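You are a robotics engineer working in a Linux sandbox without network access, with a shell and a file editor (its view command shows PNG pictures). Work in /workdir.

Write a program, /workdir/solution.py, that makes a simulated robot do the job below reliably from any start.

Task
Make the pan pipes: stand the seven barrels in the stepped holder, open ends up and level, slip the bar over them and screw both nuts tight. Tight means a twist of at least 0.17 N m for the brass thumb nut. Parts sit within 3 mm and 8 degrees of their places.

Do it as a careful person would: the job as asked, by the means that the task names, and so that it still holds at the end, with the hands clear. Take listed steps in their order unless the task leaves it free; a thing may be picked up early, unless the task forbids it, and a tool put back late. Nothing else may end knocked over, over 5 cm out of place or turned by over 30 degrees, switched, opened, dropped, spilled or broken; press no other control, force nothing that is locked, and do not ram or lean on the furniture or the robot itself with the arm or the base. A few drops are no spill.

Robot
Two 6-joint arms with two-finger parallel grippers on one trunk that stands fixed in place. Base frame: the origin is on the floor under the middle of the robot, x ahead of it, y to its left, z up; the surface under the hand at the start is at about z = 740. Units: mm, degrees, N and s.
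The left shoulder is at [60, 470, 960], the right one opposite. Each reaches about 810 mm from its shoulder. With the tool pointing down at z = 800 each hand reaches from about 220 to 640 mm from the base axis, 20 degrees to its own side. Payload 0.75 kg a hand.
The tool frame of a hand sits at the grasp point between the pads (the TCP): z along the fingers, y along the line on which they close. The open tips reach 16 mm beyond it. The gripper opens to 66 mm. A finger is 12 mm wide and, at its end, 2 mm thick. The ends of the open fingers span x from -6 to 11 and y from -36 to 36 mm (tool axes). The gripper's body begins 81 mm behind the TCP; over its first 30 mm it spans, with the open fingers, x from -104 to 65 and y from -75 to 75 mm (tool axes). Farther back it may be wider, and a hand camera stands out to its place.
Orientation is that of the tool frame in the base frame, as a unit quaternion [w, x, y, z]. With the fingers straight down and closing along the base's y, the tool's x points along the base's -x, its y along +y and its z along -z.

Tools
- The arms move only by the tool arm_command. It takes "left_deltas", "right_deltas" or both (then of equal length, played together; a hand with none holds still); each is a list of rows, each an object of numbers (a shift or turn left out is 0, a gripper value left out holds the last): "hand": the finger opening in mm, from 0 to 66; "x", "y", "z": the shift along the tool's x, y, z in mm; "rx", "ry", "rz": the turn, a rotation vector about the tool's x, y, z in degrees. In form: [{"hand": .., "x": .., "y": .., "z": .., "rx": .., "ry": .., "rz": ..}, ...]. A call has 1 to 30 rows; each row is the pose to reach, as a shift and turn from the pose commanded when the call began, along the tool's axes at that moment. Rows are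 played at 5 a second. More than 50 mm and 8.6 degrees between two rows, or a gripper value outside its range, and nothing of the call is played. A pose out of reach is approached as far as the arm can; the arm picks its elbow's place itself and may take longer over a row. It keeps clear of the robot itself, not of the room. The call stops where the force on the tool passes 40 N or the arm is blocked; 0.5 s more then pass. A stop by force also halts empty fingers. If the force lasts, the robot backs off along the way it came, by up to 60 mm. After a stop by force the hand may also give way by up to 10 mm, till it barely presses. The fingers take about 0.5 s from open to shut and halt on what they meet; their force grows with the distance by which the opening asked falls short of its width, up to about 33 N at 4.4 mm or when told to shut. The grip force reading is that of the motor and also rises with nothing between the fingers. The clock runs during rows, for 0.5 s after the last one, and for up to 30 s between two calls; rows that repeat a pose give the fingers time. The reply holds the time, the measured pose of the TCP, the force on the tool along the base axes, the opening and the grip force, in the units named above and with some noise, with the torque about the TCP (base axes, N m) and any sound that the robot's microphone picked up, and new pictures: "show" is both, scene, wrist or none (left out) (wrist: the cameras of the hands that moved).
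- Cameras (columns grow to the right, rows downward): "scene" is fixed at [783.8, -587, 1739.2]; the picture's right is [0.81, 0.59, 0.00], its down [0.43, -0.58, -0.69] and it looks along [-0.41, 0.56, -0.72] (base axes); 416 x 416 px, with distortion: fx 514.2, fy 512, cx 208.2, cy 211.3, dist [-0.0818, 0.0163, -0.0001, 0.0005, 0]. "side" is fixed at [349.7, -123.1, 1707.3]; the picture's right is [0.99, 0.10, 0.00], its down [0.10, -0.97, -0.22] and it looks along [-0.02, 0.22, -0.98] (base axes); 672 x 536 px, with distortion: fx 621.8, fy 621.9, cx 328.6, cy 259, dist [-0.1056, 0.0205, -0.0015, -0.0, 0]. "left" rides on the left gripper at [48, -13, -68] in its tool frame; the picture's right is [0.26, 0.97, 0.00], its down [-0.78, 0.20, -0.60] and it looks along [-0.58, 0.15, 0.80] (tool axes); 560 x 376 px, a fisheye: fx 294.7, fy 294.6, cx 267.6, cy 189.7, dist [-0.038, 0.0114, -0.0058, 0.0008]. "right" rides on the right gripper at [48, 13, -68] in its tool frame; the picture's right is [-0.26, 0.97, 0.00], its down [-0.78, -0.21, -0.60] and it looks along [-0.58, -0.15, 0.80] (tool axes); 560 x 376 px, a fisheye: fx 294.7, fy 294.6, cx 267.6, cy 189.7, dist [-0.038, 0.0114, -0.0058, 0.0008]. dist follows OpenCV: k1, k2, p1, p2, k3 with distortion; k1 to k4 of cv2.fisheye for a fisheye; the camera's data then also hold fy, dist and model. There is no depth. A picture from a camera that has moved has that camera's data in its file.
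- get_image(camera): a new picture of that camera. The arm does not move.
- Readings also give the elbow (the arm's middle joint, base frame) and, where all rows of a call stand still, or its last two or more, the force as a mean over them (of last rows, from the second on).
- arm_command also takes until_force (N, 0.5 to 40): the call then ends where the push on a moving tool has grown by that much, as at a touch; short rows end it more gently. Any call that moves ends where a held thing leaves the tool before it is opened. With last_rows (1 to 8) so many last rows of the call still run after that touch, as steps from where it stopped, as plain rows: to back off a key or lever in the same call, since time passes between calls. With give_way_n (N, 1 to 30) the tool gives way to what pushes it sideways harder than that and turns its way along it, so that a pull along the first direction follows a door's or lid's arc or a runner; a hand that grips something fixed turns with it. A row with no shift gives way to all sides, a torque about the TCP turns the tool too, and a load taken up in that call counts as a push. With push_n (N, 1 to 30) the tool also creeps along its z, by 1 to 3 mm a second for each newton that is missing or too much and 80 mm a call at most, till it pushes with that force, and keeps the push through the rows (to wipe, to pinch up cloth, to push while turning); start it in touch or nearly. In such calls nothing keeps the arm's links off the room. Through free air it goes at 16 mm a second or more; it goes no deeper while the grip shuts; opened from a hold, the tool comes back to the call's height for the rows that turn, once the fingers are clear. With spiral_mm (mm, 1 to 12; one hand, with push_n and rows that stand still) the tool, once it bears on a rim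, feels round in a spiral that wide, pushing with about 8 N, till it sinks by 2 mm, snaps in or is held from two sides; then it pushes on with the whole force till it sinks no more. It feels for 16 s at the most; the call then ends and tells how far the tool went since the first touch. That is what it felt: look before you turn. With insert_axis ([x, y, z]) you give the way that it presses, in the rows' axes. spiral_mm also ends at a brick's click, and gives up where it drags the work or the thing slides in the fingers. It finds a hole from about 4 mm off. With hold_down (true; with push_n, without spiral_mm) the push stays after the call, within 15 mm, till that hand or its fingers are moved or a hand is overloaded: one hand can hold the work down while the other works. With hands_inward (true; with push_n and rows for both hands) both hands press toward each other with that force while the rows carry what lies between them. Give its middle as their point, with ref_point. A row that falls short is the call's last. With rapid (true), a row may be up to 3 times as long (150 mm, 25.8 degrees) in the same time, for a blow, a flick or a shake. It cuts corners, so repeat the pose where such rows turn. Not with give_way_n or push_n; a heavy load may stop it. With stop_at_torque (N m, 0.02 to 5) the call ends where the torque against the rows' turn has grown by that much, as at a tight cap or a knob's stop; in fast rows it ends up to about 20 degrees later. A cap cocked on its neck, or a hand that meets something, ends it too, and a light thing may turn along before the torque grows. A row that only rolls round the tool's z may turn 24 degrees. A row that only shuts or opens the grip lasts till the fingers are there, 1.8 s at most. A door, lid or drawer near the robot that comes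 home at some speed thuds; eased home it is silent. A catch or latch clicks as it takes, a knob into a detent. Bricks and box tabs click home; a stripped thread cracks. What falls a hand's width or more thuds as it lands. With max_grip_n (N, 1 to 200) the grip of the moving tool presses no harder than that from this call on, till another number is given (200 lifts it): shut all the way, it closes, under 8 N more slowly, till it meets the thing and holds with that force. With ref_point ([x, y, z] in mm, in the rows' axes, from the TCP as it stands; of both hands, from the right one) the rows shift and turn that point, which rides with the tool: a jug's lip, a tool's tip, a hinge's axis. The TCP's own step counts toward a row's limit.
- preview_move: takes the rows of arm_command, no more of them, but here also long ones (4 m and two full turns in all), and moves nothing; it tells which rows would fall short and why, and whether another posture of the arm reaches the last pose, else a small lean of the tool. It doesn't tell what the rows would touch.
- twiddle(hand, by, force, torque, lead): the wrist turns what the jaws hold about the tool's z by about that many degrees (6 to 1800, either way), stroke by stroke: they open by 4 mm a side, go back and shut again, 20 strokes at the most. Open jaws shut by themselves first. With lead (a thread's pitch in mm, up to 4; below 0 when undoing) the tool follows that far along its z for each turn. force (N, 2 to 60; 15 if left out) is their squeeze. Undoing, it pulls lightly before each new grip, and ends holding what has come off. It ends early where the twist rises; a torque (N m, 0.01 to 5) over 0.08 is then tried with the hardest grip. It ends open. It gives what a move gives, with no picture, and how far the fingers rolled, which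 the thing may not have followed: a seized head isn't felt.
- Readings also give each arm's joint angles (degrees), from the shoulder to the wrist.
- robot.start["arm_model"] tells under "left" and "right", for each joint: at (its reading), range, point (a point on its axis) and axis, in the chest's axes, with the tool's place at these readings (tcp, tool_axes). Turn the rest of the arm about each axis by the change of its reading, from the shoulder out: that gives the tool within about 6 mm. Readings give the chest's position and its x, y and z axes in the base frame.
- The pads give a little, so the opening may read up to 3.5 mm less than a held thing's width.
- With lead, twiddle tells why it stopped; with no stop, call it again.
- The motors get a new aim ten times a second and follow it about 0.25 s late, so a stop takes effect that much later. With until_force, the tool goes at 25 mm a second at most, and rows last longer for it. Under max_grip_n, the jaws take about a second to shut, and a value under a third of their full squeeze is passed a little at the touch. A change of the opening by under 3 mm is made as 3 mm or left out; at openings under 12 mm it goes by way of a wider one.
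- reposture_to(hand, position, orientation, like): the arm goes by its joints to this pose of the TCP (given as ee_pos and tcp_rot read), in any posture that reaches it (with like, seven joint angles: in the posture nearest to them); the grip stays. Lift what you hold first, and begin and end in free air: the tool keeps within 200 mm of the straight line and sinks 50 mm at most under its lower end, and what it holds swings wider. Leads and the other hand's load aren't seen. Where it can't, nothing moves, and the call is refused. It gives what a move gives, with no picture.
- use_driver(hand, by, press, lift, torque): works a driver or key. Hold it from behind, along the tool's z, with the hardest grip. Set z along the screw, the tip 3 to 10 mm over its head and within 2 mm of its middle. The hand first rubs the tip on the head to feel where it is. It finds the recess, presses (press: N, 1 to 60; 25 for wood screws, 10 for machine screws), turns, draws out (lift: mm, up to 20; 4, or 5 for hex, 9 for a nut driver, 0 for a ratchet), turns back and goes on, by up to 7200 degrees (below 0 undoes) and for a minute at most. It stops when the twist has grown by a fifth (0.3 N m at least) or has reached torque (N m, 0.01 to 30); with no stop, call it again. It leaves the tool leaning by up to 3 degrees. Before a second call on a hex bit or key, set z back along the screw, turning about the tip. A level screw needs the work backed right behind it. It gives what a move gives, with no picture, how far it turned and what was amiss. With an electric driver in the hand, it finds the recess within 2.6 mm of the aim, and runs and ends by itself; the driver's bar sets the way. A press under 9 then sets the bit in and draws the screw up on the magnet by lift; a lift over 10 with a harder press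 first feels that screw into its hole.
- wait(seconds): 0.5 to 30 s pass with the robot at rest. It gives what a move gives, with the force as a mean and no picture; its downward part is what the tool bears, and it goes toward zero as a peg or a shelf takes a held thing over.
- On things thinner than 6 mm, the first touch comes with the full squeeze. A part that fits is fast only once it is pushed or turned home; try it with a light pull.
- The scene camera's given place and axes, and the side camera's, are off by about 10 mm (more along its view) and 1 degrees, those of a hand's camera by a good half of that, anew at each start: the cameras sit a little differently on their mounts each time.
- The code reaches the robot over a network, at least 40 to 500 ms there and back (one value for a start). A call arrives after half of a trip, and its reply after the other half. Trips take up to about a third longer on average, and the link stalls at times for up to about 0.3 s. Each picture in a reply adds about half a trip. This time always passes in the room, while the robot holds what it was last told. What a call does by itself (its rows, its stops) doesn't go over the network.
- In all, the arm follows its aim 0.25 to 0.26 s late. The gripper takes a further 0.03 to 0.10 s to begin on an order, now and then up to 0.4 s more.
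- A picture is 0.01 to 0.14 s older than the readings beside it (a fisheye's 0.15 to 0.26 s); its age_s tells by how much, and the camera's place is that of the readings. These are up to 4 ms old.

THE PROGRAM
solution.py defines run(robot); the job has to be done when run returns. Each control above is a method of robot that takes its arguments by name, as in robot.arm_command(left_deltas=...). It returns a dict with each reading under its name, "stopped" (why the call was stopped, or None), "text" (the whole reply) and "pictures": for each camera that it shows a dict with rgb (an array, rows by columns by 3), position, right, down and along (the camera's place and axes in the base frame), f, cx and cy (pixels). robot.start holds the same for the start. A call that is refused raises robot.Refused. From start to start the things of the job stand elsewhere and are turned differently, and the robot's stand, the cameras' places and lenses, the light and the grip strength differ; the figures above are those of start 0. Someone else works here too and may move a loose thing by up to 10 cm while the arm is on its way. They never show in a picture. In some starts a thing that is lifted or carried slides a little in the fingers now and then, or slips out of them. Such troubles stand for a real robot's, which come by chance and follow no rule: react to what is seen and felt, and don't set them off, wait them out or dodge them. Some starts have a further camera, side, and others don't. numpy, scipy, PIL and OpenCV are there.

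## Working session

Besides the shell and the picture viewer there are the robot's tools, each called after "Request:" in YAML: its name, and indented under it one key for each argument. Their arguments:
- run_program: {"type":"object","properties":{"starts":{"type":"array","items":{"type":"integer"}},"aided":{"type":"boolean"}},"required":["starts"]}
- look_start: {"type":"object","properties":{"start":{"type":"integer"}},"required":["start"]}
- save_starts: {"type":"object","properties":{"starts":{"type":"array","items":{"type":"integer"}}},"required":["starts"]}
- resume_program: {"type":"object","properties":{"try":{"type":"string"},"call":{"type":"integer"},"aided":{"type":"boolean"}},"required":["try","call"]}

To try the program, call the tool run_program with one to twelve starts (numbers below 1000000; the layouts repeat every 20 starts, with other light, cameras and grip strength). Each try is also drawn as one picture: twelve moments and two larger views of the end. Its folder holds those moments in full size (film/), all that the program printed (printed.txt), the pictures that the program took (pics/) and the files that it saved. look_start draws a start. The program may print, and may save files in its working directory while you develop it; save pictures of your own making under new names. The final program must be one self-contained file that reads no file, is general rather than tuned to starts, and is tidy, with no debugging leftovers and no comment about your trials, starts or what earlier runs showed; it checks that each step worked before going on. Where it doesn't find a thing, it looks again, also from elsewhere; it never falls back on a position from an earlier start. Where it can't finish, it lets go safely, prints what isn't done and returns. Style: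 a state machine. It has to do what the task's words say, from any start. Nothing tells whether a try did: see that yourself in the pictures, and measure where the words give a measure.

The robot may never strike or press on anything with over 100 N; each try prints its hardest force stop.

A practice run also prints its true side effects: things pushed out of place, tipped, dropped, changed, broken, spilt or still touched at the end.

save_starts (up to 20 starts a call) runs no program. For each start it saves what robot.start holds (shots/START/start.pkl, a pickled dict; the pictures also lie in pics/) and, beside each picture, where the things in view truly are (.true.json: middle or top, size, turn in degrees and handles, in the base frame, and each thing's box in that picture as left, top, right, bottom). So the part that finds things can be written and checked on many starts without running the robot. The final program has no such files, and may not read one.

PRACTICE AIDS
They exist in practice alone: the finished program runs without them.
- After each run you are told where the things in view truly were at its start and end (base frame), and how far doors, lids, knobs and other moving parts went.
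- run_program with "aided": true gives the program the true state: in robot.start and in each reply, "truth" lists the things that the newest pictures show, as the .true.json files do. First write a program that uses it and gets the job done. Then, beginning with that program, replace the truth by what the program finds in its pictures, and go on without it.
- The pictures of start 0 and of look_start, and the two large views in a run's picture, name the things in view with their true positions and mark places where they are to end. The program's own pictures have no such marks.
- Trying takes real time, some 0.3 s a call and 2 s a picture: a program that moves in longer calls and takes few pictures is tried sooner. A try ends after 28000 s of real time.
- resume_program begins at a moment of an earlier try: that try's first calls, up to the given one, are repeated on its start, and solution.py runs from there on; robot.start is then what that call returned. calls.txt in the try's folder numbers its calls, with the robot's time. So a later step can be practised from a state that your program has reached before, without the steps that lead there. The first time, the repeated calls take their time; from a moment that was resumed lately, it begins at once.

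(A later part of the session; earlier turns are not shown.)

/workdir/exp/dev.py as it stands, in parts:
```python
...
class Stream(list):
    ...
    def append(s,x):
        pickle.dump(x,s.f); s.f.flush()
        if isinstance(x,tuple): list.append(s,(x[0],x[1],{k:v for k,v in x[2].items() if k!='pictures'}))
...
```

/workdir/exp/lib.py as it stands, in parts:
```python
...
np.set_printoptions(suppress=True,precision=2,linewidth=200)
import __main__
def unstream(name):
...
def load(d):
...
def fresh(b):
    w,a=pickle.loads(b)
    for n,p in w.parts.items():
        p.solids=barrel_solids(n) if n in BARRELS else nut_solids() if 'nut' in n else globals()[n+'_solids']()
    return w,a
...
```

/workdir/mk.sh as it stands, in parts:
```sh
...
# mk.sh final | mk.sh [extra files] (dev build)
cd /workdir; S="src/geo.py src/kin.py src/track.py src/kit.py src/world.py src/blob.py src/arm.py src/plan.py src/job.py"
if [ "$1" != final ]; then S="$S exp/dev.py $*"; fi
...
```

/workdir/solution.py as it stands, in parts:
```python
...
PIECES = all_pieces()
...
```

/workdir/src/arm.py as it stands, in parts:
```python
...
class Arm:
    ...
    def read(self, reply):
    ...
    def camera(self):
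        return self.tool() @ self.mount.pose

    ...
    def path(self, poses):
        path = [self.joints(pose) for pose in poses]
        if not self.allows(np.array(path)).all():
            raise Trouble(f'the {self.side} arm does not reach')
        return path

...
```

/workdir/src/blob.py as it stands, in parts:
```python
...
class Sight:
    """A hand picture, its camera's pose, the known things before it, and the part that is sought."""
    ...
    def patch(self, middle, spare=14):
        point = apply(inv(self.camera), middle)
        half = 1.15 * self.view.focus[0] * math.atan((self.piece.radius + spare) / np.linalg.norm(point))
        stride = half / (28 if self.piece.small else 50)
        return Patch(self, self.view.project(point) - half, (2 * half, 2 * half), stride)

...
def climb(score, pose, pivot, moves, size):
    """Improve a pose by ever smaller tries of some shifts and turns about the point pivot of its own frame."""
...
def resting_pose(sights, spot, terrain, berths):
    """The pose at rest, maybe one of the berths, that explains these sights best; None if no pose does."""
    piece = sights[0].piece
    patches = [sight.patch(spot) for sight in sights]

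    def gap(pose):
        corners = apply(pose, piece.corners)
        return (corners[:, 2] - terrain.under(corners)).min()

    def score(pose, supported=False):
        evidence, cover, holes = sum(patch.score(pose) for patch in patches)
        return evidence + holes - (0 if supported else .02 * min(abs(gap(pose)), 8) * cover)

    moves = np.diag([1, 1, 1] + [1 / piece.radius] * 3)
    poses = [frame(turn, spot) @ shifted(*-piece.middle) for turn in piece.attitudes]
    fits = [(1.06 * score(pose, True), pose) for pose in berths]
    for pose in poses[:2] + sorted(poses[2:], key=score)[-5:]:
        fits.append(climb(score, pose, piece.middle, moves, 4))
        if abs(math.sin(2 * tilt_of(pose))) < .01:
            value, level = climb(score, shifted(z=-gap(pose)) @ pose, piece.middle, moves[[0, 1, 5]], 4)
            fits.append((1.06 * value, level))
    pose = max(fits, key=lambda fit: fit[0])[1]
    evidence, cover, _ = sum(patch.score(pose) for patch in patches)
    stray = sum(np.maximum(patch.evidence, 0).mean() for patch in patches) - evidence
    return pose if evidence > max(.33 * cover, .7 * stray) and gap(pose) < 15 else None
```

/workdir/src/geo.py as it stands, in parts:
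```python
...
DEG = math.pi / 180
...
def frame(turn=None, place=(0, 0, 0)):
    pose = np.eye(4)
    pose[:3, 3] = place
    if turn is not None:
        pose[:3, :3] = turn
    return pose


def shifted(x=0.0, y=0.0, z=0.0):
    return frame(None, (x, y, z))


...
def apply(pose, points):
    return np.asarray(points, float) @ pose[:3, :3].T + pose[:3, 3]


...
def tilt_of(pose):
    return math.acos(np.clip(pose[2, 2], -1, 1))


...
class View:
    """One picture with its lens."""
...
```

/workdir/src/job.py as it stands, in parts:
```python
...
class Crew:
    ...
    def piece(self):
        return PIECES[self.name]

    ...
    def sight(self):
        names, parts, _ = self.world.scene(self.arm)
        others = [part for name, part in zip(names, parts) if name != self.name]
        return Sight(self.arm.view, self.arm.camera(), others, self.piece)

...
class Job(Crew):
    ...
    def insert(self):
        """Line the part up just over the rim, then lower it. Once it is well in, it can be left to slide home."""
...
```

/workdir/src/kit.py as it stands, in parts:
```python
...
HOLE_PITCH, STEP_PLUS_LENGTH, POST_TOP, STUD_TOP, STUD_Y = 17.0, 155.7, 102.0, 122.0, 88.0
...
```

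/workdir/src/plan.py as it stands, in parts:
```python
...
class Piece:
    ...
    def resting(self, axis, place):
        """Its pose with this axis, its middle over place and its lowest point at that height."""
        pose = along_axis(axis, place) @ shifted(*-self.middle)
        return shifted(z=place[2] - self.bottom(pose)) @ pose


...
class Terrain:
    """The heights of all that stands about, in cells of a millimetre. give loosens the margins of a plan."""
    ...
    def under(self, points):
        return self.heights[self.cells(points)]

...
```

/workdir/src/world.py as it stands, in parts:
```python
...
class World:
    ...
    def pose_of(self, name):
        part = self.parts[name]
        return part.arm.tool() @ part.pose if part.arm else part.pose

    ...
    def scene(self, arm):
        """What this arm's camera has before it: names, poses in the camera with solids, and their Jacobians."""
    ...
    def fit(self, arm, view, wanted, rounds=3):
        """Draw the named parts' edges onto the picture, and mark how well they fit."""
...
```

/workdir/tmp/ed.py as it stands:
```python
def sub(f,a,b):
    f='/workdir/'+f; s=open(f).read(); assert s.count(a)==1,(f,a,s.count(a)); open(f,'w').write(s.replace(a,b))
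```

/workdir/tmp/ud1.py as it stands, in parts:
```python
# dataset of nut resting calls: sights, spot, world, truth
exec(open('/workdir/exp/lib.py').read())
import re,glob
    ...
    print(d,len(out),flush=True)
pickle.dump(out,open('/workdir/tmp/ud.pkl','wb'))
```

```bash
cd /workdir; cat > tmp/ud2.py <<'EOF'
exec(open('/workdir/exp/lib.py').read())
D=pickle.load(open('/workdir/tmp/ud.pkl','rb'))
def sights_of(r):
    out=[]
    for b,pic in r['snaps']:
        w,a=fresh(b); a.view=View(pic); a.world=w
        names,parts,_=w.scene(a)
        out.append(Sight(a.view,a.camera(),[p for n,p in zip(names,parts) if n!=r['name']],PIECES[r['name']]))
    return out,w,a
if __name__=='__main__':
  for i,r in enumerate(D):
    if r['truth'][1] not in (0,180) or r['truth'][0][2]>60 or any(p is None for _,p in r['snaps']): continue
    sights,w,a=sights_of(r); piece=PIECES[r['name']]; terrain=Terrain(w); spot=r['spot']
    patches=[s.patch(spot) for s in sights]
    def gap(pose):
        c=apply(pose,piece.corners); return (c[:,2]-terrain.under(c)).min()
    def score(pose):
        e,c,h=sum(p.score(pose) for p in patches); return e+h-.02*min(abs(gap(pose)),8)*c
    moves=np.diag([1,1,1]+[1/piece.radius]*3); res=[]
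    for turn in piece.attitudes[:2]:
        pose=frame(turn,spot)@shifted(*-piece.middle)
        v,p=climb(score,shifted(z=-gap(pose))@pose,piece.middle,moves[[0,1,5]],4)
        e,c,h=sum(x.score(p) for x in patches); res.append((v,e/c,h/c,p))
    good=res[r['truth'][1]==180]; bad=res[r['truth'][1]==0]
    print(i,r['d'],r['n'],r['truth'],'ratio %.3f'%(good[0]/bad[0]),'good m%.2f h%.3f bad m%.2f h%.3f'%(good[1],good[2],bad[1],bad[2]),'err',apply(good[3],piece.middle)-r['truth'][0],'<<<<' if good[0]<bad[0]*1.03 else '',flush=True)
EOF
timeout 550 python3 tmp/ud2.py
```

```text
0 037_start0 257 (array([ 94., 201.,  18.]), 0) ratio 1.111 good m0.68 h0.014 bad m0.64 h0.009 err [0.2  0.4  0.03] 
1 037_start0 282 (array([ 63., 129.,  18.]), 180) ratio 0.984 good m0.70 h-0.008 bad m0.66 h0.000 err [ 0.   -0.9   0.03] <<<<
5 037_start0 353 (array([-41., -20.,  18.]), 0) ratio 1.121 good m0.83 h0.038 bad m0.77 h0.040 err [0.3  0.   0.03] 
6 037_start0 372 (array([ -2., -84.,  18.]), 180) ratio 1.009 good m0.81 h0.033 bad m0.79 h0.026 err [-0.5  -0.3   0.03] <<<<
7 037_start0 376 (array([ -2., -84.,  18.]), 180) ratio 1.094 good m0.75 h0.005 bad m0.68 h0.002 err [0.   0.3  0.03] 
9 037_start0 426 (array([-39., -20.,  18.]), 0) ratio 1.103 good m0.67 h0.039 bad m0.63 h0.040 err [ 0.2  -0.3   0.03] 
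11 037_start1 250 (array([ 99., 189.,  18.]), 0) ratio 1.131 good m0.85 h0.038 bad m0.76 h0.032 err [0.1  0.   0.03] 
12 037_start1 271 (array([ 95., 179.,  18.]), 0) ratio 1.081 good m0.85 h0.015 bad m0.78 h0.000 err [ 0.8  -0.1   0.03] 
13 037_start1 299 (array([148., 106.,   7.]), 180) ratio 1.183 good m0.97 h0.012 bad m0.80 h-0.000 err [ 0.4  -0.3   0.03] 
18 037_start1 421 (array([-21., 223.,  18.]), 180) ratio 1.076 good m0.78 h0.013 bad m0.67 h0.017 err [0.6  0.6  0.03] 
19 037_start1 426 (array([-21., 223.,  18.]), 180) ratio 1.082 good m0.83 h0.024 bad m0.75 h0.023 err [0.3  0.3  0.03] 
21 037_start1 475 (array([-59., 210.,  18.]), 0) ratio 1.145 good m0.73 h0.016 bad m0.63 h0.010 err [-0.2   0.3   0.03] 
22 037_start1 510 (array([ -56., -259.,   18.]), 0) ratio 1.191 good m0.82 h0.041 bad m0.71 h0.042 err [0.4  0.   0.03] 
23 037_start1 531 (array([  20., -153.,   18.]), 0) ratio 1.132 good m0.84 h0.050 bad m0.76 h0.034 err [ 0.3  -0.5   0.03] 
24 037_start1 551 (array([  29., -139.,   18.]), 0) ratio 1.125 good m0.86 h0.040 bad m0.83 h0.036 err [-0.2  -0.4   0.03] 
25 037_start1 582 (array([  24., -134.,   18.]), 180) ratio 1.093 good m0.85 h0.027 bad m0.75 h0.026 err [0.4  0.2  0.03] 
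27 037_start1 633 (array([ -41., -165.,   18.]), 180) ratio 1.017 good m0.81 h0.054 bad m0.76 h0.046 err [ 0.3  -0.2   0.03] <<<<
28 037_start1 639 (array([ -41., -165.,   18.]), 180) ratio 1.104 good m0.72 h0.026 bad m0.64 h0.026 err [-0.1  -0.2   0.03] 
30 037_start12 308 (array([-70., 200.,  18.]), 0) ratio 1.129 good m0.78 h0.025 bad m0.69 h0.027 err [0.3  0.5  0.03] 
31 037_start12 332 (array([-21., 154.,  18.]), 0) ratio 1.142 good m0.79 h0.000 bad m0.69 h-0.008 err [0.1  0.6  0.03] 
32 037_start12 350 (array([-29.,  78.,  18.]), 0) ratio 1.153 good m0.80 h0.063 bad m0.71 h0.066 err [0.3  0.   0.03] 
33 037_start12 378 (array([-20.,  72.,  18.]), 180) ratio 1.117 good m0.73 h0.005 bad m0.63 h0.004 err [0.1  0.4  0.03] 
35 037_start12 426 (array([-61., 208.,  18.]), 0) ratio 1.169 good m0.83 h0.056 bad m0.74 h0.050 err [-0.3  -0.3   0.03] 
36 037_start12 448 (array([-38., 187.,  18.]), 0) ratio 1.164 good m0.81 h0.043 bad m0.72 h0.033 err [ 0.3  -0.3   0.03] 
38 037_start12 478 (array([ -90., -240.,   18.]), 0) ratio 1.180 good m0.86 h0.044 bad m0.74 h0.045 err [-0.1  -0.1   0.03] 
39 037_start12 500 (array([ -70., -219.,   18.]), 0) ratio 1.162 good m0.79 h0.049 bad m0.70 h0.051 err [0.5  0.2  0.03] 
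41 037_start13 259 (array([101., 142.,  18.]), 0) ratio 1.112 good m0.88 h0.045 bad m0.82 h0.044 err [ 0.   -0.1   0.03] 
42 037_start13 287 (array([  26., -255.,   18.]), 0) ratio 1.156 good m0.90 h0.053 bad m0.80 h0.052 err [-0.1  -0.2   0.03] 
43 037_start13 313 (array([-39., -20.,  18.]), 0) ratio 1.151 good m0.80 h0.044 bad m0.70 h0.045 err [-0.1  -0.4   0.03] 
44 037_start13 325 (array([  0., -66.,  18.]), 0) ratio 1.000 good m-1.00 h0.000 bad m-1.00 h0.000 err [-62.1   42.5    0.03] 
45 037_start13 329 (array([  0., -66.,  18.]), 0) ratio 1.164 good m0.83 h0.056 bad m0.75 h0.053 err [0.4  0.3  0.03] 
48 037_start13 386 (array([-58., 210.,  18.]), 0) ratio 1.193 good m0.79 h0.038 bad m0.67 h0.039 err [-0.4   0.4   0.03] 
49 037_start13 409 (array([  4., 145.,  18.]), 0) ratio 1.165 good m0.73 h0.013 bad m0.65 h-0.000 err [-0.2   0.2   0.03] 
55 037_start13 544 (array([ -60., -149.,   18.]), 0) ratio 1.146 good m0.78 h0.044 bad m0.70 h0.045 err [0.3  0.3  0.03] 
57 037_start15 262 (array([-99., 142.,  18.]), 0) ratio 1.065 good m0.73 h0.024 bad m0.71 h0.025 err [0.   0.5  0.03] 
58 037_start15 285 (array([-68., 124.,  36.]), 0) ratio 1.079 good m0.74 h0.005 bad m0.72 h-0.019 err [0.4  0.3  0.03] 
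59 037_start15 308 (array([-13., 101.,  18.]), 0) ratio 1.110 good m0.73 h0.004 bad m0.66 h-0.007 err [0.   0.4  0.03] 
60 037_start15 333 (array([ 1., 92., 18.]), 0) ratio 1.087 good m-0.14 h-0.049 bad m-0.13 h-0.049 err [ 6.9  0.6 21. ] <<<<
64 037_start15 412 (array([-60., 212.,  18.]), 0) ratio 1.134 good m0.67 h0.022 bad m0.62 h0.013 err [ 0.3  -0.4   0.03] 
65 037_start15 449 (array([ -13., -228.,   18.]), 0) ratio 1.158 good m0.78 h0.047 bad m0.70 h0.048 err [0.2  0.2  0.03] 
66 037_start15 483 (array([  14., -148.,   18.]), 180) ratio 1.056 good m0.82 h0.043 bad m0.75 h0.041 err [-0.2  -0.5   0.03] 
69 037_start17 252 (array([146., 143.,   7.]), 180) ratio 1.125 good m0.90 h0.033 bad m0.77 h0.032 err [ 0.5  -0.2   0.03] 
72 037_start17 314 (array([ -2., -57.,  18.]), 0) ratio 1.151 good m0.84 h0.048 bad m0.75 h0.049 err [ 0.4  -0.4   0.03] 
73 037_start17 319 (array([ -2., -57.,  18.]), 0) ratio 1.153 good m0.83 h0.039 bad m0.74 h0.036 err [0.1  0.   0.03] 
77 037_start17 418 (array([  9., 231.,  18.]), 0) ratio 1.154 good m0.68 h0.013 bad m0.62 h0.008 err [ 0.1  -0.1   0.03] 
79 037_start17 452 (array([  24., -230.,   18.]), 0) ratio 1.123 good m0.84 h0.051 bad m0.76 h0.053 err [ 0.2  -0.1   0.03] 
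83 037_start17 550 (array([ -60., -149.,   18.]), 0) ratio 1.158 good m0.82 h0.048 bad m0.72 h0.049 err [0.2  0.8  0.03] 
87 037_start17 644 (array([ -60., -150.,   18.]), 0) ratio 1.143 good m0.82 h0.049 bad m0.73 h0.050 err [-0.1   0.1   0.03] 
88 037_start17 665 (array([ -39., -133.,   18.]), 0) ratio 1.173 good m0.78 h0.050 bad m0.69 h0.052 err [-0.2   0.4   0.03] 
89 037_start17 688 (array([ -20., -108.,   18.]), 180) ratio 1.029 good m0.81 h0.063 bad m0.76 h0.061 err [0.5  0.1  0.03] <<<<
90 037_start17 694 (array([ -20., -108.,   18.]), 180) ratio 1.085 good m0.82 h0.048 bad m0.73 h0.046 err [0.   0.2  0.03] 
92 037_start17 750 (array([  11., -231.,   18.]), 0) ratio 1.148 good m0.85 h0.048 bad m0.76 h0.048 err [-0.2  -0.4   0.03] 
93 037_start19 249 (array([-70., 200.,  18.]), 0) ratio 1.173 good m0.76 h0.048 bad m0.67 h0.040 err [0.   0.4  0.03] 
94 037_start19 269 (array([ -7., 144.,  18.]), 0) ratio 1.099 good m0.76 h0.011 bad m0.69 h0.000 err [ 0.2  -0.1   0.03] 
95 037_start19 287 (array([  2., 130.,  18.]), 0) ratio 1.125 good m0.67 h0.003 bad m0.59 h-0.005 err [0.5  0.   0.03] 
96 037_start19 302 (array([ -4., 129.,  18.]), 0) ratio 1.176 good m0.72 h0.051 bad m0.59 h0.050 err [0.1  0.4  0.03] 
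97 037_start19 326 (array([-33., 101.,  18.]), 0) ratio 1.178 good m0.81 h0.040 bad m0.71 h0.035 err [0.1  0.6  0.03] 
98 037_start19 340 (array([-31., 100.,  18.]), 0) ratio 1.116 good m0.77 h0.018 bad m0.69 h0.012 err [-0.3   0.5   0.03] 
99 037_start19 373 (array([  39., -282.,    7.]), 0) ratio 1.153 good m0.98 h0.035 bad m0.88 h0.036 err [ 0.2  -0.2   0.03] 
101 037_start19 424 (array([ -59., -149.,   18.]), 0) ratio 1.153 good m0.77 h0.044 bad m0.68 h0.046 err [0.4  0.3  0.03] 
102 037_start2 246 (array([-39., 188.,  18.]), 0) ratio 1.107 good m0.76 h0.010 bad m0.68 h0.008 err [0.6  0.1  0.03] 
103 037_start2 266 (array([-36., 151.,  18.]), 180) ratio 1.046 good m0.69 h0.016 bad m0.64 h0.013 err [0.4  0.5  0.03] 
105 037_start2 316 (array([-58., 211.,  18.]), 0) ratio 1.166 good m0.65 h0.044 bad m0.59 h0.031 err [-0.3  -0.1   0.03] 
106 037_start2 336 (array([ 24., 127.,  18.]), 180) ratio 0.912 good m-0.15 h-0.027 bad m-0.15 h-0.047 err [-0.3 -3.6 25. ] 
107 037_start2 355 (array([ 27., 141.,  18.]), 180) ratio 1.000 good m0.92 h0.030 bad m0.80 h0.032 err [ 0.5  -0.1   0.03] <<<<
108 037_start2 359 (array([ 27., 141.,  18.]), 180) ratio 1.052 good m0.77 h0.037 bad m0.71 h0.032 err [ 0.4  -0.4   0.03] 
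110 037_start2 405 (array([-62., 208.,  18.]), 0) ratio 1.115 good m0.71 h0.012 bad m0.66 h0.007 err [-0.3   0.    0.03] 
111 037_start2 425 (array([ 20., 150.,  18.]), 180) ratio 1.062 good m0.76 h0.018 bad m0.68 h0.017 err [-0.1   0.    0.03] 
112 037_start2 429 (array([ 20., 150.,  18.]), 180) ratio 1.059 good m0.66 h-0.003 bad m0.60 h-0.003 err [0.1  0.1  0.03] 
114 037_start2 482 (array([-61., 208.,  18.]), 0) ratio 1.112 good m0.65 h0.007 bad m0.61 h0.001 err [-0.2   0.2   0.03] 
115 037_start2 538 (array([  54., -320.,    7.]), 0) ratio 1.129 good m0.99 h0.050 bad m0.89 h0.051 err [0.1  0.   0.03] 
117 037_start2 601 (array([-42., -20.,  18.]), 0) ratio 1.164 good m0.80 h0.046 bad m0.71 h0.039 err [-0.3  -0.6   0.03] 
119 037_start4 251 (array([-70., 200.,  18.]), 0) ratio 1.158 good m0.77 h0.040 bad m0.68 h0.039 err [0.2  0.3  0.03] 
120 037_start4 272 (array([ 17., 127.,  18.]), 0) ratio 1.158 good m0.83 h0.032 bad m0.78 h0.003 err [ 0.2  -0.1   0.03] 
121 037_start4 299 (array([-34., 163.,  18.]), 180) ratio 1.101 good m0.70 h0.007 bad m0.62 h0.002 err [-0.4   0.5   0.03] 
123 037_start4 349 (array([  3., 100.,  18.]), 180) ratio 1.057 good m0.78 h0.030 bad m0.70 h0.029 err [ 0.2  -0.3   0.03] 
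125 037_start4 397 (array([ 10., 233.,  18.]), 0) ratio 1.191 good m0.76 h-0.009 bad m0.66 h-0.029 err [-0.3  -0.5   0.03] 
127 037_start4 441 (array([  8., 229.,  18.]), 0) ratio 1.164 good m0.84 h0.042 bad m0.75 h0.043 err [-0.1  -0.1   0.03] 
128 037_start4 473 (array([ -20., -297.,    7.]), 0) ratio 1.168 good m0.94 h0.020 bad m0.82 h0.017 err [0.2  0.3  0.03] 
129 037_start4 504 (array([   6., -354.,    7.]), 180) ratio 1.159 good m0.95 h0.018 bad m0.80 h0.016 err [ 0.3  -0.8   0.03] 
132 037_start4 589 (array([ 10., 227.,  18.]), 0) ratio 1.135 good m0.89 h0.033 bad m0.81 h0.025 err [ 0.6  -0.4   0.03] 
133 037_start4 612 (array([75., 24., 18.]), 0) ratio 0.231 good m0.04 h-0.035 bad m0.03 h-0.011 err [-0.1 -0.7 21. ] <<<<
135 037_start4 662 (array([103., -85.,  18.]), 180) ratio 1.144 good m0.88 h0.008 bad m0.75 h0.008 err [ 0.3  -0.7   0.03] 
136 037_start4 677 (array([  95., -198.,   18.]), 180) ratio 1.081 good m0.83 h0.022 bad m0.74 h0.024 err [ 0.7  -0.5   0.03] 
138 037_start4 737 (array([  33., -193.,   18.]), 0) ratio 1.171 good m0.87 h0.033 bad m0.77 h0.032 err [-0.2  -0.8   0.03] 
139 037_start7 267 (array([-70., 200.,  18.]), 0) ratio 1.172 good m0.79 h0.050 bad m0.69 h0.044 err [-0.3   0.1   0.03] 
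140 037_start7 291 (array([  0., 126.,  18.]), 0) ratio 1.163 good m0.81 h0.047 bad m0.71 h0.042 err [-0.2  -0.4   0.03] 
141 037_start7 314 (array([-11., 106.,  18.]), 0) ratio 1.021 good m-0.76 h-0.028 bad m-0.77 h-0.030 err [28.3   7.5  25.03] 
142 037_start7 324 (array([-11., 106.,  18.]), 0) ratio 1.174 good m0.83 h0.048 bad m0.73 h0.049 err [ 0.3  -0.2   0.03] 
145 037_start7 357 (array([ 100., -256.,   18.]), 0) ratio 1.141 good m0.93 h0.056 bad m0.84 h0.054 err [0.   0.   0.03] 
146 037_start7 388 (array([ 141., -204.,    7.]), 0) ratio 1.110 good m0.96 h0.040 bad m0.90 h0.032 err [0.6  0.2  0.03] 
147 037_start7 416 (array([ 107., -167.,   18.]), 0) ratio 1.125 good m0.90 h0.050 bad m0.83 h0.041 err [ 0.2  -0.5   0.03] 
148 037_start7 443 (array([ 134., -180.,    7.]), 180) ratio 1.193 good m0.96 h0.030 bad m0.78 h0.033 err [0.4  0.4  0.03] 
150 037_start7 496 (array([ -59., -151.,   18.]), 0) ratio 1.187 good m0.73 h0.050 bad m0.63 h0.052 err [ 0.4  -0.5   0.03] 
151 037_start7 516 (array([  -8., -119.,   18.]), 0) ratio 1.169 good m0.82 h0.045 bad m0.72 h0.044 err [ 0.3  -0.1   0.03] 
152 033_start164 249 (array([-70., 200.,  18.]), 0) ratio 1.191 good m0.75 h0.053 bad m0.64 h0.053 err [0.2  0.2  0.03] 
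153 033_start164 417 (array([ -20., -297.,    7.]), 0) ratio 1.133 good m0.97 h0.034 bad m0.84 h0.032 err [0.4  0.3  0.03] 
154 033_start262 269 (array([-39., 188.,  18.]), 0) ratio 1.121 good m0.73 h0.018 bad m0.66 h0.018 err [0.6  0.1  0.03] 
155 033_start262 425 (array([  54., -320.,    7.]), 0) ratio 1.147 good m0.98 h0.046 bad m0.88 h0.048 err [0.3  0.   0.03] 
156 033_start285 248 (array([-57., 200.,  18.]), 0) ratio 1.134 good m0.75 h0.014 bad m0.67 h-0.016 err [0.   0.1  0.03] 
157 033_start285 419 (array([ -40., -248.,   18.]), 0) ratio 1.215 good m0.81 h0.047 bad m0.68 h0.044 err [ 0.3  -0.1   0.03] 
158 033_start308 255 (array([-76., 180.,  18.]), 0) ratio 1.183 good m0.61 h0.021 bad m0.53 h0.013 err [-0.3   0.4   0.03] 
160 033_start308 426 (array([ -35., -229.,   18.]), 0) ratio 1.155 good m0.70 h0.043 bad m0.62 h0.041 err [0.   0.1  0.03] 
161 033_start308 451 (array([  31., -161.,   18.]), 180) ratio 1.074 good m0.79 h0.010 bad m0.70 h0.016 err [0.8  0.   0.03] 
163 033_start308 508 (array([ -59., -152.,   18.]), 0) ratio 1.149 good m0.63 h0.038 bad m0.57 h0.032 err [0.   0.6  0.03] 
164 033_start308 525 (array([ -41., -220.,   18.]), 0) ratio 1.163 good m0.68 h0.040 bad m0.61 h0.032 err [ 0.   -0.2   0.03] 
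165 033_start329 240 (array([-108.,  153.,   18.]), 0) ratio 1.123 good m0.92 h0.044 bad m0.84 h0.044 err [-0.2   0.    0.03] 
166 033_start329 435 (array([ -77., -249.,   18.]), 0) ratio 1.161 good m0.86 h0.043 bad m0.75 h0.042 err [0.5  0.2  0.03] 
167 033_start359 238 (array([-70., 200.,  18.]), 0) ratio 1.172 good m0.79 h0.039 bad m0.69 h0.040 err [-0.1   0.3   0.03] 
168 033_start359 248 (array([-76., 230.,  18.]), 0) ratio 1.133 good m0.83 h0.050 bad m0.75 h0.056 err [ 0.5  -0.3   0.03] 
169 033_start359 253 (array([-76., 230.,  18.]), 0) ratio 1.179 good m0.74 h0.008 bad m0.63 h-0.002 err [0.3  0.   0.03] 
170 033_start359 404 (array([  39., -282.,    7.]), 0) ratio 1.157 good m0.97 h0.024 bad m0.87 h0.021 err [ 0.1  -0.2   0.03] 
```

```bash
cd /workdir; cat > tmp/ud3.py <<'EOF'
import sys
src=open('/workdir/tmp/ud2.py').read().split("if __name__")[0]; exec(src)
def resting_b(sights, spot, terrain, berths):
    piece = sights[0].piece
    patches = [sight.patch(spot) for sight in sights]
    def gap(pose, size=1):
        corners = apply(pose, piece.corners)
        middle = apply(pose, piece.middle)
        return (corners[:, 2] - terrain.under(middle + size * (corners - middle))).min()
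    def score(pose, supported=False):
        evidence, cover, holes = sum(patch.score(pose) for patch in patches)
        return evidence + holes - (0 if supported else .02 * min(abs(gap(pose)), 8) * cover)
    moves = np.diag([1, 1, 1] + [1 / piece.radius] * 3)
    poses = [frame(turn, spot) @ shifted(*-piece.middle) for turn in piece.attitudes]
    fits = [(1.06 * score(pose, True), pose) for pose in berths]
    for pose in poses[:2] + sorted(poses[2:], key=score)[-5:]:
        fits.append(climb(score, pose, piece.middle, moves, 4))
        if abs(math.sin(2 * tilt_of(pose))) < .01:
            pose = shifted(*apply(fits[-1][1], piece.middle) - spot) @ pose
            value, level = climb(score, shifted(z=-gap(pose, .8)) @ pose, piece.middle, moves[[0, 1, 5]], 4)
            fits.append(((1.1 if piece.small and level[2, 2] < -.9 else 1.06) * value, level))
    pose = max(fits, key=lambda fit: fit[0])[1]
    evidence, cover, _ = sum(patch.score(pose) for patch in patches)
    stray = sum(np.maximum(patch.evidence, 0).mean() for patch in patches) - evidence
    return pose if evidence > max(.33 * cover, .7 * stray) and gap(pose) < 15 else None
k=int(sys.argv[1])
for i,r in enumerate(D):
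    if i%2!=k or any(p is None for _,p in r['snaps']): continue
    sights,w,a=sights_of(r); piece=PIECES[r['name']]; terrain=Terrain(w); spot=r['spot']
    likely=[w.pose_of('holder')@piece.seat,w.parts[r['name']].pose]
    s=''
    errs=[]
    for f in (resting_pose,resting_b):
        p=f(sights,spot,terrain,likely)
        if p is None: s+=' | None'; errs.append(99); continue
        e=abs(tilt_of(p)/DEG-r['truth'][1]); d=np.linalg.norm(apply(p,piece.middle)-r['truth'][0]); errs.append(e+d); s+=' | tilt %.0f d %.1f'%(tilt_of(p)/DEG,d)
    if max(errs)>4: print(i,r['d'],r['n'],r['truth'],s,flush=True)
EOF
(timeout 560 python3 tmp/ud3.py 0 > tmp/ud3_0.txt & timeout 560 python3 tmp/ud3.py 1 > tmp/ud3_1.txt; wait); sort -n tmp/ud3_?.txt
```

```text
1 037_start0 282 (array([ 63., 129.,  18.]), 180)  | tilt 0 d 0.1 | tilt 180 d 0.9
2 037_start0 301 (array([ 45.,  87., 117.]), 180)  | tilt 98 d 3.9 | tilt 90 d 5.1
3 037_start0 305 (array([ 45.,  87., 117.]), 180)  | tilt 176 d 0.4 | tilt 176 d 0.4
15 037_start1 350 (array([ 36.,  65., 124.]), 127)  | tilt 117 d 0.7 | tilt 117 d 0.7
44 037_start13 325 (array([  0., -66.,  18.]), 0)  | tilt 104 d 13.8 | tilt 0 d 0.6
46 037_start13 352 (array([ 5., 47., 24.]), 90)  | tilt 97 d 0.8 | tilt 90 d 1.5
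60 037_start15 333 (array([ 1., 92., 18.]), 0)  | tilt 14 d 2.0 | tilt 0 d 0.4
62 037_start15 372 (array([-27.,  66.,  23.]), 90)  | tilt 99 d 1.4 | tilt 90 d 0.8
100 037_start19 395 (array([  60., -182.,   24.]), 90)  | tilt 96 d 0.9 | tilt 90 d 1.3
106 037_start2 336 (array([ 24., 127.,  18.]), 180)  | tilt 165 d 3.1 | tilt 180 d 0.6
107 037_start2 355 (array([ 27., 141.,  18.]), 180)  | tilt 0 d 1.1 | tilt 180 d 0.5
126 037_start4 417 (array([ 42., 138.,  23.]), 52)  | tilt 57 d 0.5 | tilt 57 d 0.5
133 037_start4 612 (array([75., 24., 18.]), 0)  | tilt 10 d 1.0 | tilt 0 d 0.6
141 037_start7 314 (array([-11., 106.,  18.]), 0)  | tilt 142 d 5.9 | tilt 0 d 0.9
143 037_start7 346 (array([ 45.,  88., 123.]), 0)  | tilt 0 d 0.8 | tilt 180 d 6.3
```

```bash
cd /workdir; sed -e 's/^    pose = max(fits, key=lambda fit: fit\[0\])\[1\]/    pose = max(fits, key=lambda fit: fit[0])[1]\n    for v,p in sorted(fits,key=lambda f:-f[0])[:5]: print("    %.4f"%v,P(p),"gap %.1f"%gap(p))/' -e 's/if i%2!=k or/if not (r["truth"][0][2]>100) or/' -e 's/if max(errs)>4/if 1/' tmp/ud3.py > tmp/ud4.py; timeout 500 python3 tmp/ud4.py 0
```

```text
    0.0635 [ 50.8   81.51 122.  ] z[-39.3  41.7   0. ] gap 0.0
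    0.0620 [ 40.22  94.91 121.09] z[ 30.91 -47.57  -8.09] gap -2.7
    0.0597 [ 50.12  80.97 121.02] z[-33.69  46.1    4.75] gap -0.4
    0.0597 [ 49.83  80.78 121.41] z[-31.35  47.63   5.64] gap 0.0
    0.0593 [ 49.    80.04 119.96] z[-28.66  49.6    1.15] gap -1.9
2 037_start0 301 (array([ 45.,  87., 117.]), 180)  | tilt 98 d 3.9 | tilt 90 d 5.1
    0.2308 [ 44.33  86.75 123.68] z[  3.82   0.38 -57.17] gap -12.5
    0.2303 [ 44.73  86.8  123.7 ] z[  0.59   0.04 -57.3 ] gap -12.4
    0.2303 [ 44.72  86.89 123.7 ] z[  0.62  -0.72 -57.29] gap -12.4
    0.2289 [ 44.66  87.87 124.18] z[  1.17  -4.68 -57.1 ] gap -12.1
    0.2282 [ 45.06  87.22 124.18] z[ -2.1   -3.41 -57.16] gap -12.0
3 037_start0 305 (array([ 45.,  87., 117.]), 180)  | tilt 176 d 0.4 | tilt 176 d 0.4
    0.2779 [ 44.92 -88.61 115.92] z[-0.08 -0.01 57.3 ] gap -6.1
    0.2485 [ 44.9  -88.1  136.03] z[  0.    0.  -57.3] gap 0.0
    0.2387 [ 44.3  -87.62 133.76] z[  4.9   -3.94 -56.95] gap -2.5
    0.2383 [ 44.11 -87.68 133.24] z[  6.44  -3.46 -56.83] gap -3.1
    0.2380 [ 44.62 -88.17 133.79] z[  2.32   0.56 -57.25] gap -2.4
10 037_start0 445 (array([ 45., -88., 123.]), 0)  | tilt 0 d 0.6 | tilt 0 d 0.6
    0.2600 [ 36.11  71.95 126.96] z[ -0.86 -51.14 -25.83] gap -0.3
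    0.2598 [ 35.2   71.91 128.84] z[  2.45 -46.71 -33.1 ] gap -0.5
    0.2577 [ 34.6   71.85 129.44] z[ -0.83 -46.21 -33.87] gap 0.1
    0.2545 [ 35.26  72.56 126.73] z[  1.96 -52.02 -23.94] gap 0.1
    0.2540 [ 35.01  72.58 126.69] z[ -0.04 -52.19 -23.66] gap 0.0
15 037_start1 350 (array([ 36.,  65., 124.]), 127)  | tilt 117 d 0.7 | tilt 117 d 0.7
    0.2686 [ 44.97  87.83 115.84] z[-0.1   0.12 57.3 ] gap -6.2
    0.2517 [ 45.2   88.3  136.03] z[  0.    0.  -57.3] gap 0.0
    0.2336 [ 43.73  88.12 134.62] z[  7.98  -2.65 -56.68] gap -1.7
    0.2333 [ 43.52  88.03 134.6 ] z[  9.63  -1.88 -56.45] gap -1.8
    0.2333 [ 44.01  88.26 134.65] z[  5.66  -3.8  -56.89] gap -1.7
37 037_start12 469 (array([ 45.,  88., 123.]), 0)  | tilt 0 d 0.2 | tilt 0 d 0.2
    0.3165 [ 44.56 -87.89 116.01] z[-0.14 -0.01 57.3 ] gap -6.0
    0.2829 [ 44.6  -87.6  136.03] z[  0.    0.  -57.3] gap 0.0
    0.2620 [ 44.81 -92.2  133.97] z[ -1.73  25.41 -51.33] gap -2.0
    0.2613 [ 45.1  -92.19 133.96] z[ -4.06  25.3  -51.25] gap -2.1
    0.2613 [ 44.76 -92.24 133.96] z[ -1.31  25.66 -51.21] gap -2.1
40 037_start12 519 (array([ 45., -88., 123.]), 0)  | tilt 0 d 0.5 | tilt 0 d 0.5
    0.2521 [ 44.32  88.3  116.  ] z[-0.3   0.06 57.3 ] gap -6.0
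    0.2311 [ 44.6   89.1  136.03] z[  0.    0.  -57.3] gap 0.0
    0.2159 [ 44.61  88.   135.17] z[ -0.12   4.9  -57.09] gap -1.1
    0.2104 [ 44.64  88.74 116.2 ] z[-0.33 -1.13 57.29] gap -5.9
    0.1978 [ 48.83  87.38 134.53] z[-22.32  10.   -51.82] gap -1.5
50 037_start13 429 (array([ 45.,  88., 123.]), 0)  | tilt 0 d 0.8 | tilt 0 d 0.8
    0.3136 [ 44.14 -86.88 116.51] z[-0.25  0.2  57.3 ] gap -6.5
    0.2710 [ 44.2  -86.9  137.03] z[  0.    0.  -57.3] gap 0.0
    0.2703 [ 44.55 -87.23 134.  ] z[  1.19  -1.35 -57.27] gap -3.1
    0.2700 [ 44.46 -87.41 134.  ] z[  1.94   0.08 -57.27] gap -3.1
    0.2698 [ 44.63 -87.27 134.  ] z[  0.61  -1.08 -57.29] gap -3.1
56 037_start13 567 (array([ 45., -88., 123.]), 0)  | tilt 0 d 1.5 | tilt 0 d 1.5
    0.3259 [ 44.63 -88.29 115.96] z[ 0.04 -0.24 57.3 ] gap -6.1
    0.2954 [ 44.2  -88.8  136.03] z[  0.    0.  -57.3] gap 0.0
    0.2734 [ 44.74 -87.76 135.1 ] z[ -0.3  -0.3 -57.3] gap -1.0
    0.2724 [ 44.33 -87.15 134.09] z[  3.06  -1.21 -57.21] gap -2.1
    0.2700 [ 44.82 -88.28 116.6 ] z[-0.97 -0.19 57.29] gap -5.5
68 037_start15 528 (array([ 45., -88., 123.]), 0)  | tilt 0 d 0.5 | tilt 0 d 0.5
    0.3066 [ 45.12  87.49 115.84] z[ 0.05  0.11 57.3 ] gap -6.2
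    0.2832 [ 44.9   87.3  136.03] z[  0.    0.  -57.3] gap 0.0
    0.2554 [ 47.84  87.79 135.81] z[-15.92  -4.03 -54.9 ] gap -0.6
    0.2499 [ 50.23  87.39 135.46] z[-31.39  -0.72 -47.93] gap -0.1
    0.2493 [ 50.34  87.36 135.39] z[-32.22  -0.53 -47.38] gap -0.1
78 037_start17 442 (array([ 45.,  88., 123.]), 0)  | tilt 0 d 0.5 | tilt 0 d 0.5
    0.3151 [ 45.19 -88.48 116.32] z[-0.03  0.03 57.3 ] gap -5.7
    0.2812 [ 44.6  -88.6  136.03] z[  0.    0.  -57.3] gap 0.0
    0.2691 [ 44.19 -88.92 133.93] z[  7.42   2.64 -56.76] gap -2.4
    0.2689 [ 44.31 -88.8  133.95] z[  6.49   1.63 -56.91] gap -2.4
    0.2678 [ 44.63 -89.03 134.47] z[  3.81   3.51 -57.07] gap -1.8
118 037_start2 622 (array([ 45., -88., 123.]), 0)  | tilt 0 d 0.6 | tilt 0 d 0.6
    0.0612 [ 46.6   87.2  136.03] z[  0.    0.  -57.3] gap 0.0
    0.0609 [ 45.27  87.29 116.12] z[-0.2  -0.09 57.3 ] gap -5.9
    0.0536 [ 51.47  80.51 131.07] z[-31.68  38.36 -28.42] gap -0.8
    0.0494 [ 50.36  79.77 122.  ] z[-22.62  52.65   0.  ] gap 0.0
    0.0482 [ 40.13  89.86 126.09] z[ 44.81 -25.83  24.67] gap -1.7
143 037_start7 346 (array([ 45.,  88., 123.]), 0)  | tilt 0 d 0.8 | tilt 180 d 6.3
    0.2700 [ 45.1   87.36 115.98] z[-0.26 -0.03 57.3 ] gap -6.1
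    0.2286 [ 44.17  87.95 134.04] z[  7.58  -1.21 -56.78] gap -2.3
    0.2286 [ 45.6   87.3  136.03] z[  0.    0.  -57.3] gap 0.0
    0.2249 [ 45.73  87.88 116.1 ] z[-1.05 -0.62 57.29] gap -6.0
    0.2245 [ 45.49  87.99 116.1 ] z[ 0.92 -1.52 57.27] gap -6.0
144 037_start7 350 (array([ 45.,  88., 123.]), 0)  | tilt 0 d 0.6 | tilt 0 d 0.6
    0.2264 [ 45.37  87.77 116.06] z[-0.07 -0.09 57.3 ] gap -6.0
    0.2213 [ 44.79  87.99 116.02] z[-0.15 -0.05 57.3 ] gap -6.0
    0.1857 [ 45.2   88.2  136.03] z[  0.    0.  -57.3] gap 0.0
    0.1823 [ 44.47  87.92 133.66] z[  6.01   2.33 -56.94] gap -2.7
    0.1733 [ 45.84  88.46 115.71] z[-1.11 -2.1  57.25] gap -6.5
159 033_start308 290 (array([ 45.,  88., 123.]), 0)  | tilt 0 d 0.4 | tilt 0 d 0.4
```

```bash
cd /workdir; for d in runs/02[5-9]_* runs/03[0-3]_*; do n=$(grep -c "resting.*match" $d/printed.txt 2>/dev/null); t=$(grep -c "est-true" $d/printed.txt); echo -n "$(basename $d):$n/$t "; done; echo; df -h /workdir | tail -1; free -g | head -2
```

```text
025_start0:5/95 025_start2:10/103 025_start3:51/84 025_start4:6/90 026_start1:1/124 026_start10:2/67 026_start11:2/86 026_start17:4/76 026_start2:1/103 026_start9:2/85 027_start1:2/68 027_start12:10/103 027_start13:2/72 027_start16:2/69 027_start19:2/73 027_start2:5/100 028_start2:0/8 029_start11:2/88 029_start12:2/90 029_start14:2/81 029_start18:2/92 029_start2:2/93 029_start3:2/119 030_start0:2/29 030_start15:1/27 030_start16:2/29 030_start4:1/1 030_start5:6/41 030_start6:3/24 031_start120:0/0 031_start143:0/0 031_start164:0/0 031_start187:0/0 031_start215:0/0 031_start230:0/0 032_start241:0/0 032_start262:0/0 032_start285:0/0 032_start308:0/0 032_start329:0/0 032_start359:0/0 033_start164:2/79 033_start262:2/94 033_start285:2/78 033_start308:7/102 033_start329:2/91 033_start359:4/81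 
/dev/vda        252G   13G   70G  15% /
               total        used        free      shared  buff/cache   available
Mem:               3           0           2           0           0           3
```

```bash
cd /workdir; python3 - <<'EOF'
import sys; sys.path.insert(0,'tmp')
from ed import sub
sub('src/blob.py','''    def gap(pose):
        corners = apply(pose, piece.corners)
        return (corners[:, 2] - terrain.under(corners)).min()
''','''    def gap(pose, size=1):
        corners, middle = apply(pose, piece.corners), apply(pose, piece.middle)
        return (corners[:, 2] - terrain.under(middle + size * (corners - middle))).min()
''')
sub('src/blob.py','''            value, level = climb(score, shifted(z=-gap(pose)) @ pose, piece.middle, moves[[0, 1, 5]], 4)
            fits.append((1.06 * value, level))
''','''            pose = shifted(*apply(fits[-1][1], piece.middle) - spot) @ pose
            value, level = climb(score, shifted(z=-gap(pose, .8)) @ pose, piece.middle, moves[[0, 1, 5]], 4)
            on_head = piece.small and level[2, 2] < -.9 and level[2, 3] < POST_TOP
            fits.append(((1.1 if on_head else 1.06) * value, level))
''')
sub('src/blob.py','''    """The pose at rest, maybe one of the berths, that explains these sights best; None if no pose does."""
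''','''    """The pose at rest, maybe one of the berths, that explains these sights best; None if no pose does.

    Level rests are favoured, and more so a nut on its head, whose flanks then mirror the ground instead of paint.
    """
''')
EOF
git diff --no-index old/src_031/blob.py src/blob.py | head -60
cat > tmp/ud5.py <<'EOF'
exec(open('/workdir/exp/lib.py').read())
new=resting_pose
exec('def resting_old('+open('/workdir/old/src_031/blob.py').read().split('def resting_pose(')[1])
import re,glob
for d in sys.argv[1:]:
    try: L,S=load(d)
    except Exception as e: print(d,'load',e); continue
    k=-1
    lines=open(d+'/printed.txt').read().split('\n')
    off=int(open(d+'/base.txt').read()) if os.path.exists(d+'/base.txt') else 0
    if sum(l.startswith('  look') for l in lines)!=len(S): print(d,'count mismatch',sum(l.startswith('  look') for l in lines),len(S)); continue
    c=0
    for i,l in enumerate(lines):
        if l.startswith('  look'): k+=1
        if l.startswith('      resting') and 'match' in l and 'nut' not in S[k]['name'] and c<8:
            c+=1; name=S[k]['name']
            spot=np.array(re.findall(r'\[([^\]]*)\]',l)[0].split(),float); n=S[k]['n']-off
            bs=[t for c_ in L[:n+1] for t in c_[2].get('truth') or [] if 'board' in t['name']]
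            b=np.array(bs[-1]['centre'],float); b[2]=740; key='brown bar' if name=='bar' else name+' felt'
            ts=[(np.array(t['centre'])-b,t['tilt']) for c_ in L[S[k-2]['n']-off:n+1] for t in c_[2].get('truth') or [] if key in t['name']]
            if not ts: continue
            t=ts[-1]; sights=[]
            try:
              for s in S[k-2:k+1]:
                w,a=fresh(s['after']); a.view=s['view']; a.world=w
                names,parts,_=w.scene(a)
                sights.append(Sight(a.view,a.camera(),[p for n_,p in zip(names,parts) if n_!=name],PIECES[name]))
            except Exception as e: print(d,'err',e); break
            piece=PIECES[name]; likely=[w.pose_of('holder')@piece.seat,w.parts[name].pose]+[h[0] for h in piece.homes]; s=''
            for f in (resting_old,new):
                p=f(sights,spot,Terrain(w),likely)
                s+=' | None' if p is None else ' | tilt %.0f d %.1f ax %s'%(tilt_of(p)/DEG,np.linalg.norm(apply(p,piece.middle)-t[0]),p[:2,2])
            print(d[-12:],n,name,t,s,flush=True)
EOF
(timeout 560 python3 tmp/ud5.py runs/025_start{0,2,3,4} runs/026_start{17,10} > tmp/ud5_0.txt 2>&1 & timeout 560 python3 tmp/ud5.py runs/027_start{12,2} runs/030_start* runs/033_start{308,359} runs/029_start3 > tmp/ud5_1.txt 2>&1; wait); cat tmp/ud5_?.txt
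```

```text
s/025_start0 51 orange (array([   0., -190.,   60.]), 0)  | tilt 0 d 0.4 ax [-0.01  0.  ] | tilt 0 d 0.4 ax [-0.01  0.  ]
s/025_start2 946 green (array([45.,  1., 88.]), 0)  | None | None
s/025_start2 1016 green (array([45.,  1., 88.]), 0)  | None | None
s/025_start2 1088 green (array([45.,  1., 88.]), 0)  | None | None
s/025_start2 1152 green (array([45.,  1., 88.]), 0)  | None | None
s/025_start2 1318 green (array([45.,  1., 88.]), 0)  | None | None
s/025_start4 750 green (array([45.,  1., 88.]), 0)  | None | None
s/025_start4 822 green (array([45.,  1., 88.]), 0)  | None | None
s/025_start4 1035 green (array([45.,  1., 88.]), 0)  | None | None
s/030_start0 34 red (array([45., 51., 74.]), 0)  | tilt 0 d 0.2 ax [-0.  0.] | tilt 0 d 0.2 ax [-0.  0.]
s/030_start0 39 red (array([45., 51., 74.]), 0)  | tilt 0 d 0.4 ax [-0.  0.] | tilt 0 d 0.4 ax [-0.  0.]
/030_start15 187 purple (array([-41., 293.,   6.]), 90)  | tilt 91 d 1.3 ax [-0.23  0.97] | tilt 90 d 1.2 ax [-0.24  0.97]
/030_start16 148 blue (array([-12.,  63.,  48.]), 0)  | tilt 0 d 0.6 ax [0. 0.] | tilt 0 d 0.6 ax [0. 0.]
/030_start16 215 purple (array([208., -32.,   6.]), 90)  | tilt 90 d 0.6 ax [0.55 0.83] | tilt 90 d 0.6 ax [0.55 0.83]
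s/030_start4 154 red (array([ 29., 168.,  17.]), 90)  | tilt 90 d 18.3 ax [ 0.25 -0.97] | tilt 90 d 18.3 ax [ 0.25 -0.97]
s/030_start5 142 green (array([45.,  0., 88.]), 0)  | tilt 0 d 0.6 ax [-0.  0.] | tilt 0 d 0.6 ax [-0.  0.]
s/030_start5 149 green (array([45.,  0., 88.]), 0)  | tilt 0 d 0.7 ax [-0.  0.] | tilt 0 d 0.7 ax [-0.  0.]
s/030_start5 197 purple (array([ 46.,  66., 135.]), 0)  | tilt 0 d 0.6 ax [0. 0.] | tilt 0 d 0.5 ax [0. 0.]
s/030_start5 203 purple (array([ 46.,  66., 135.]), 0)  | tilt 0 d 0.5 ax [0. 0.] | tilt 0 d 0.5 ax [0. 0.]
s/030_start5 284 bar (array([ -7., -13.,  15.]), 0)  | tilt 0 d 0.5 ax [0. 0.] | tilt 0 d 0.5 ax [0. 0.]
s/030_start5 290 bar (array([ -7., -13.,  15.]), 0)  | tilt 0 d 0.5 ax [0. 0.] | tilt 0 d 0.5 ax [0. 0.]
s/030_start6 34 red (array([ 59., 129.,  66.]), 0)  | tilt 0 d 1.4 ax [0. 0.] | None
s/030_start6 39 red (array([ 59., 129.,  66.]), 0)  | tilt 0 d 0.4 ax [0. 0.] | tilt 0 d 0.4 ax [0. 0.]
s/030_start6 182 blue (array([-22.,  25.,  28.]), 71)  | tilt 109 d 0.5 ax [0.91 0.26] | tilt 109 d 0.5 ax [0.91 0.26]
bash: git: command not found
```

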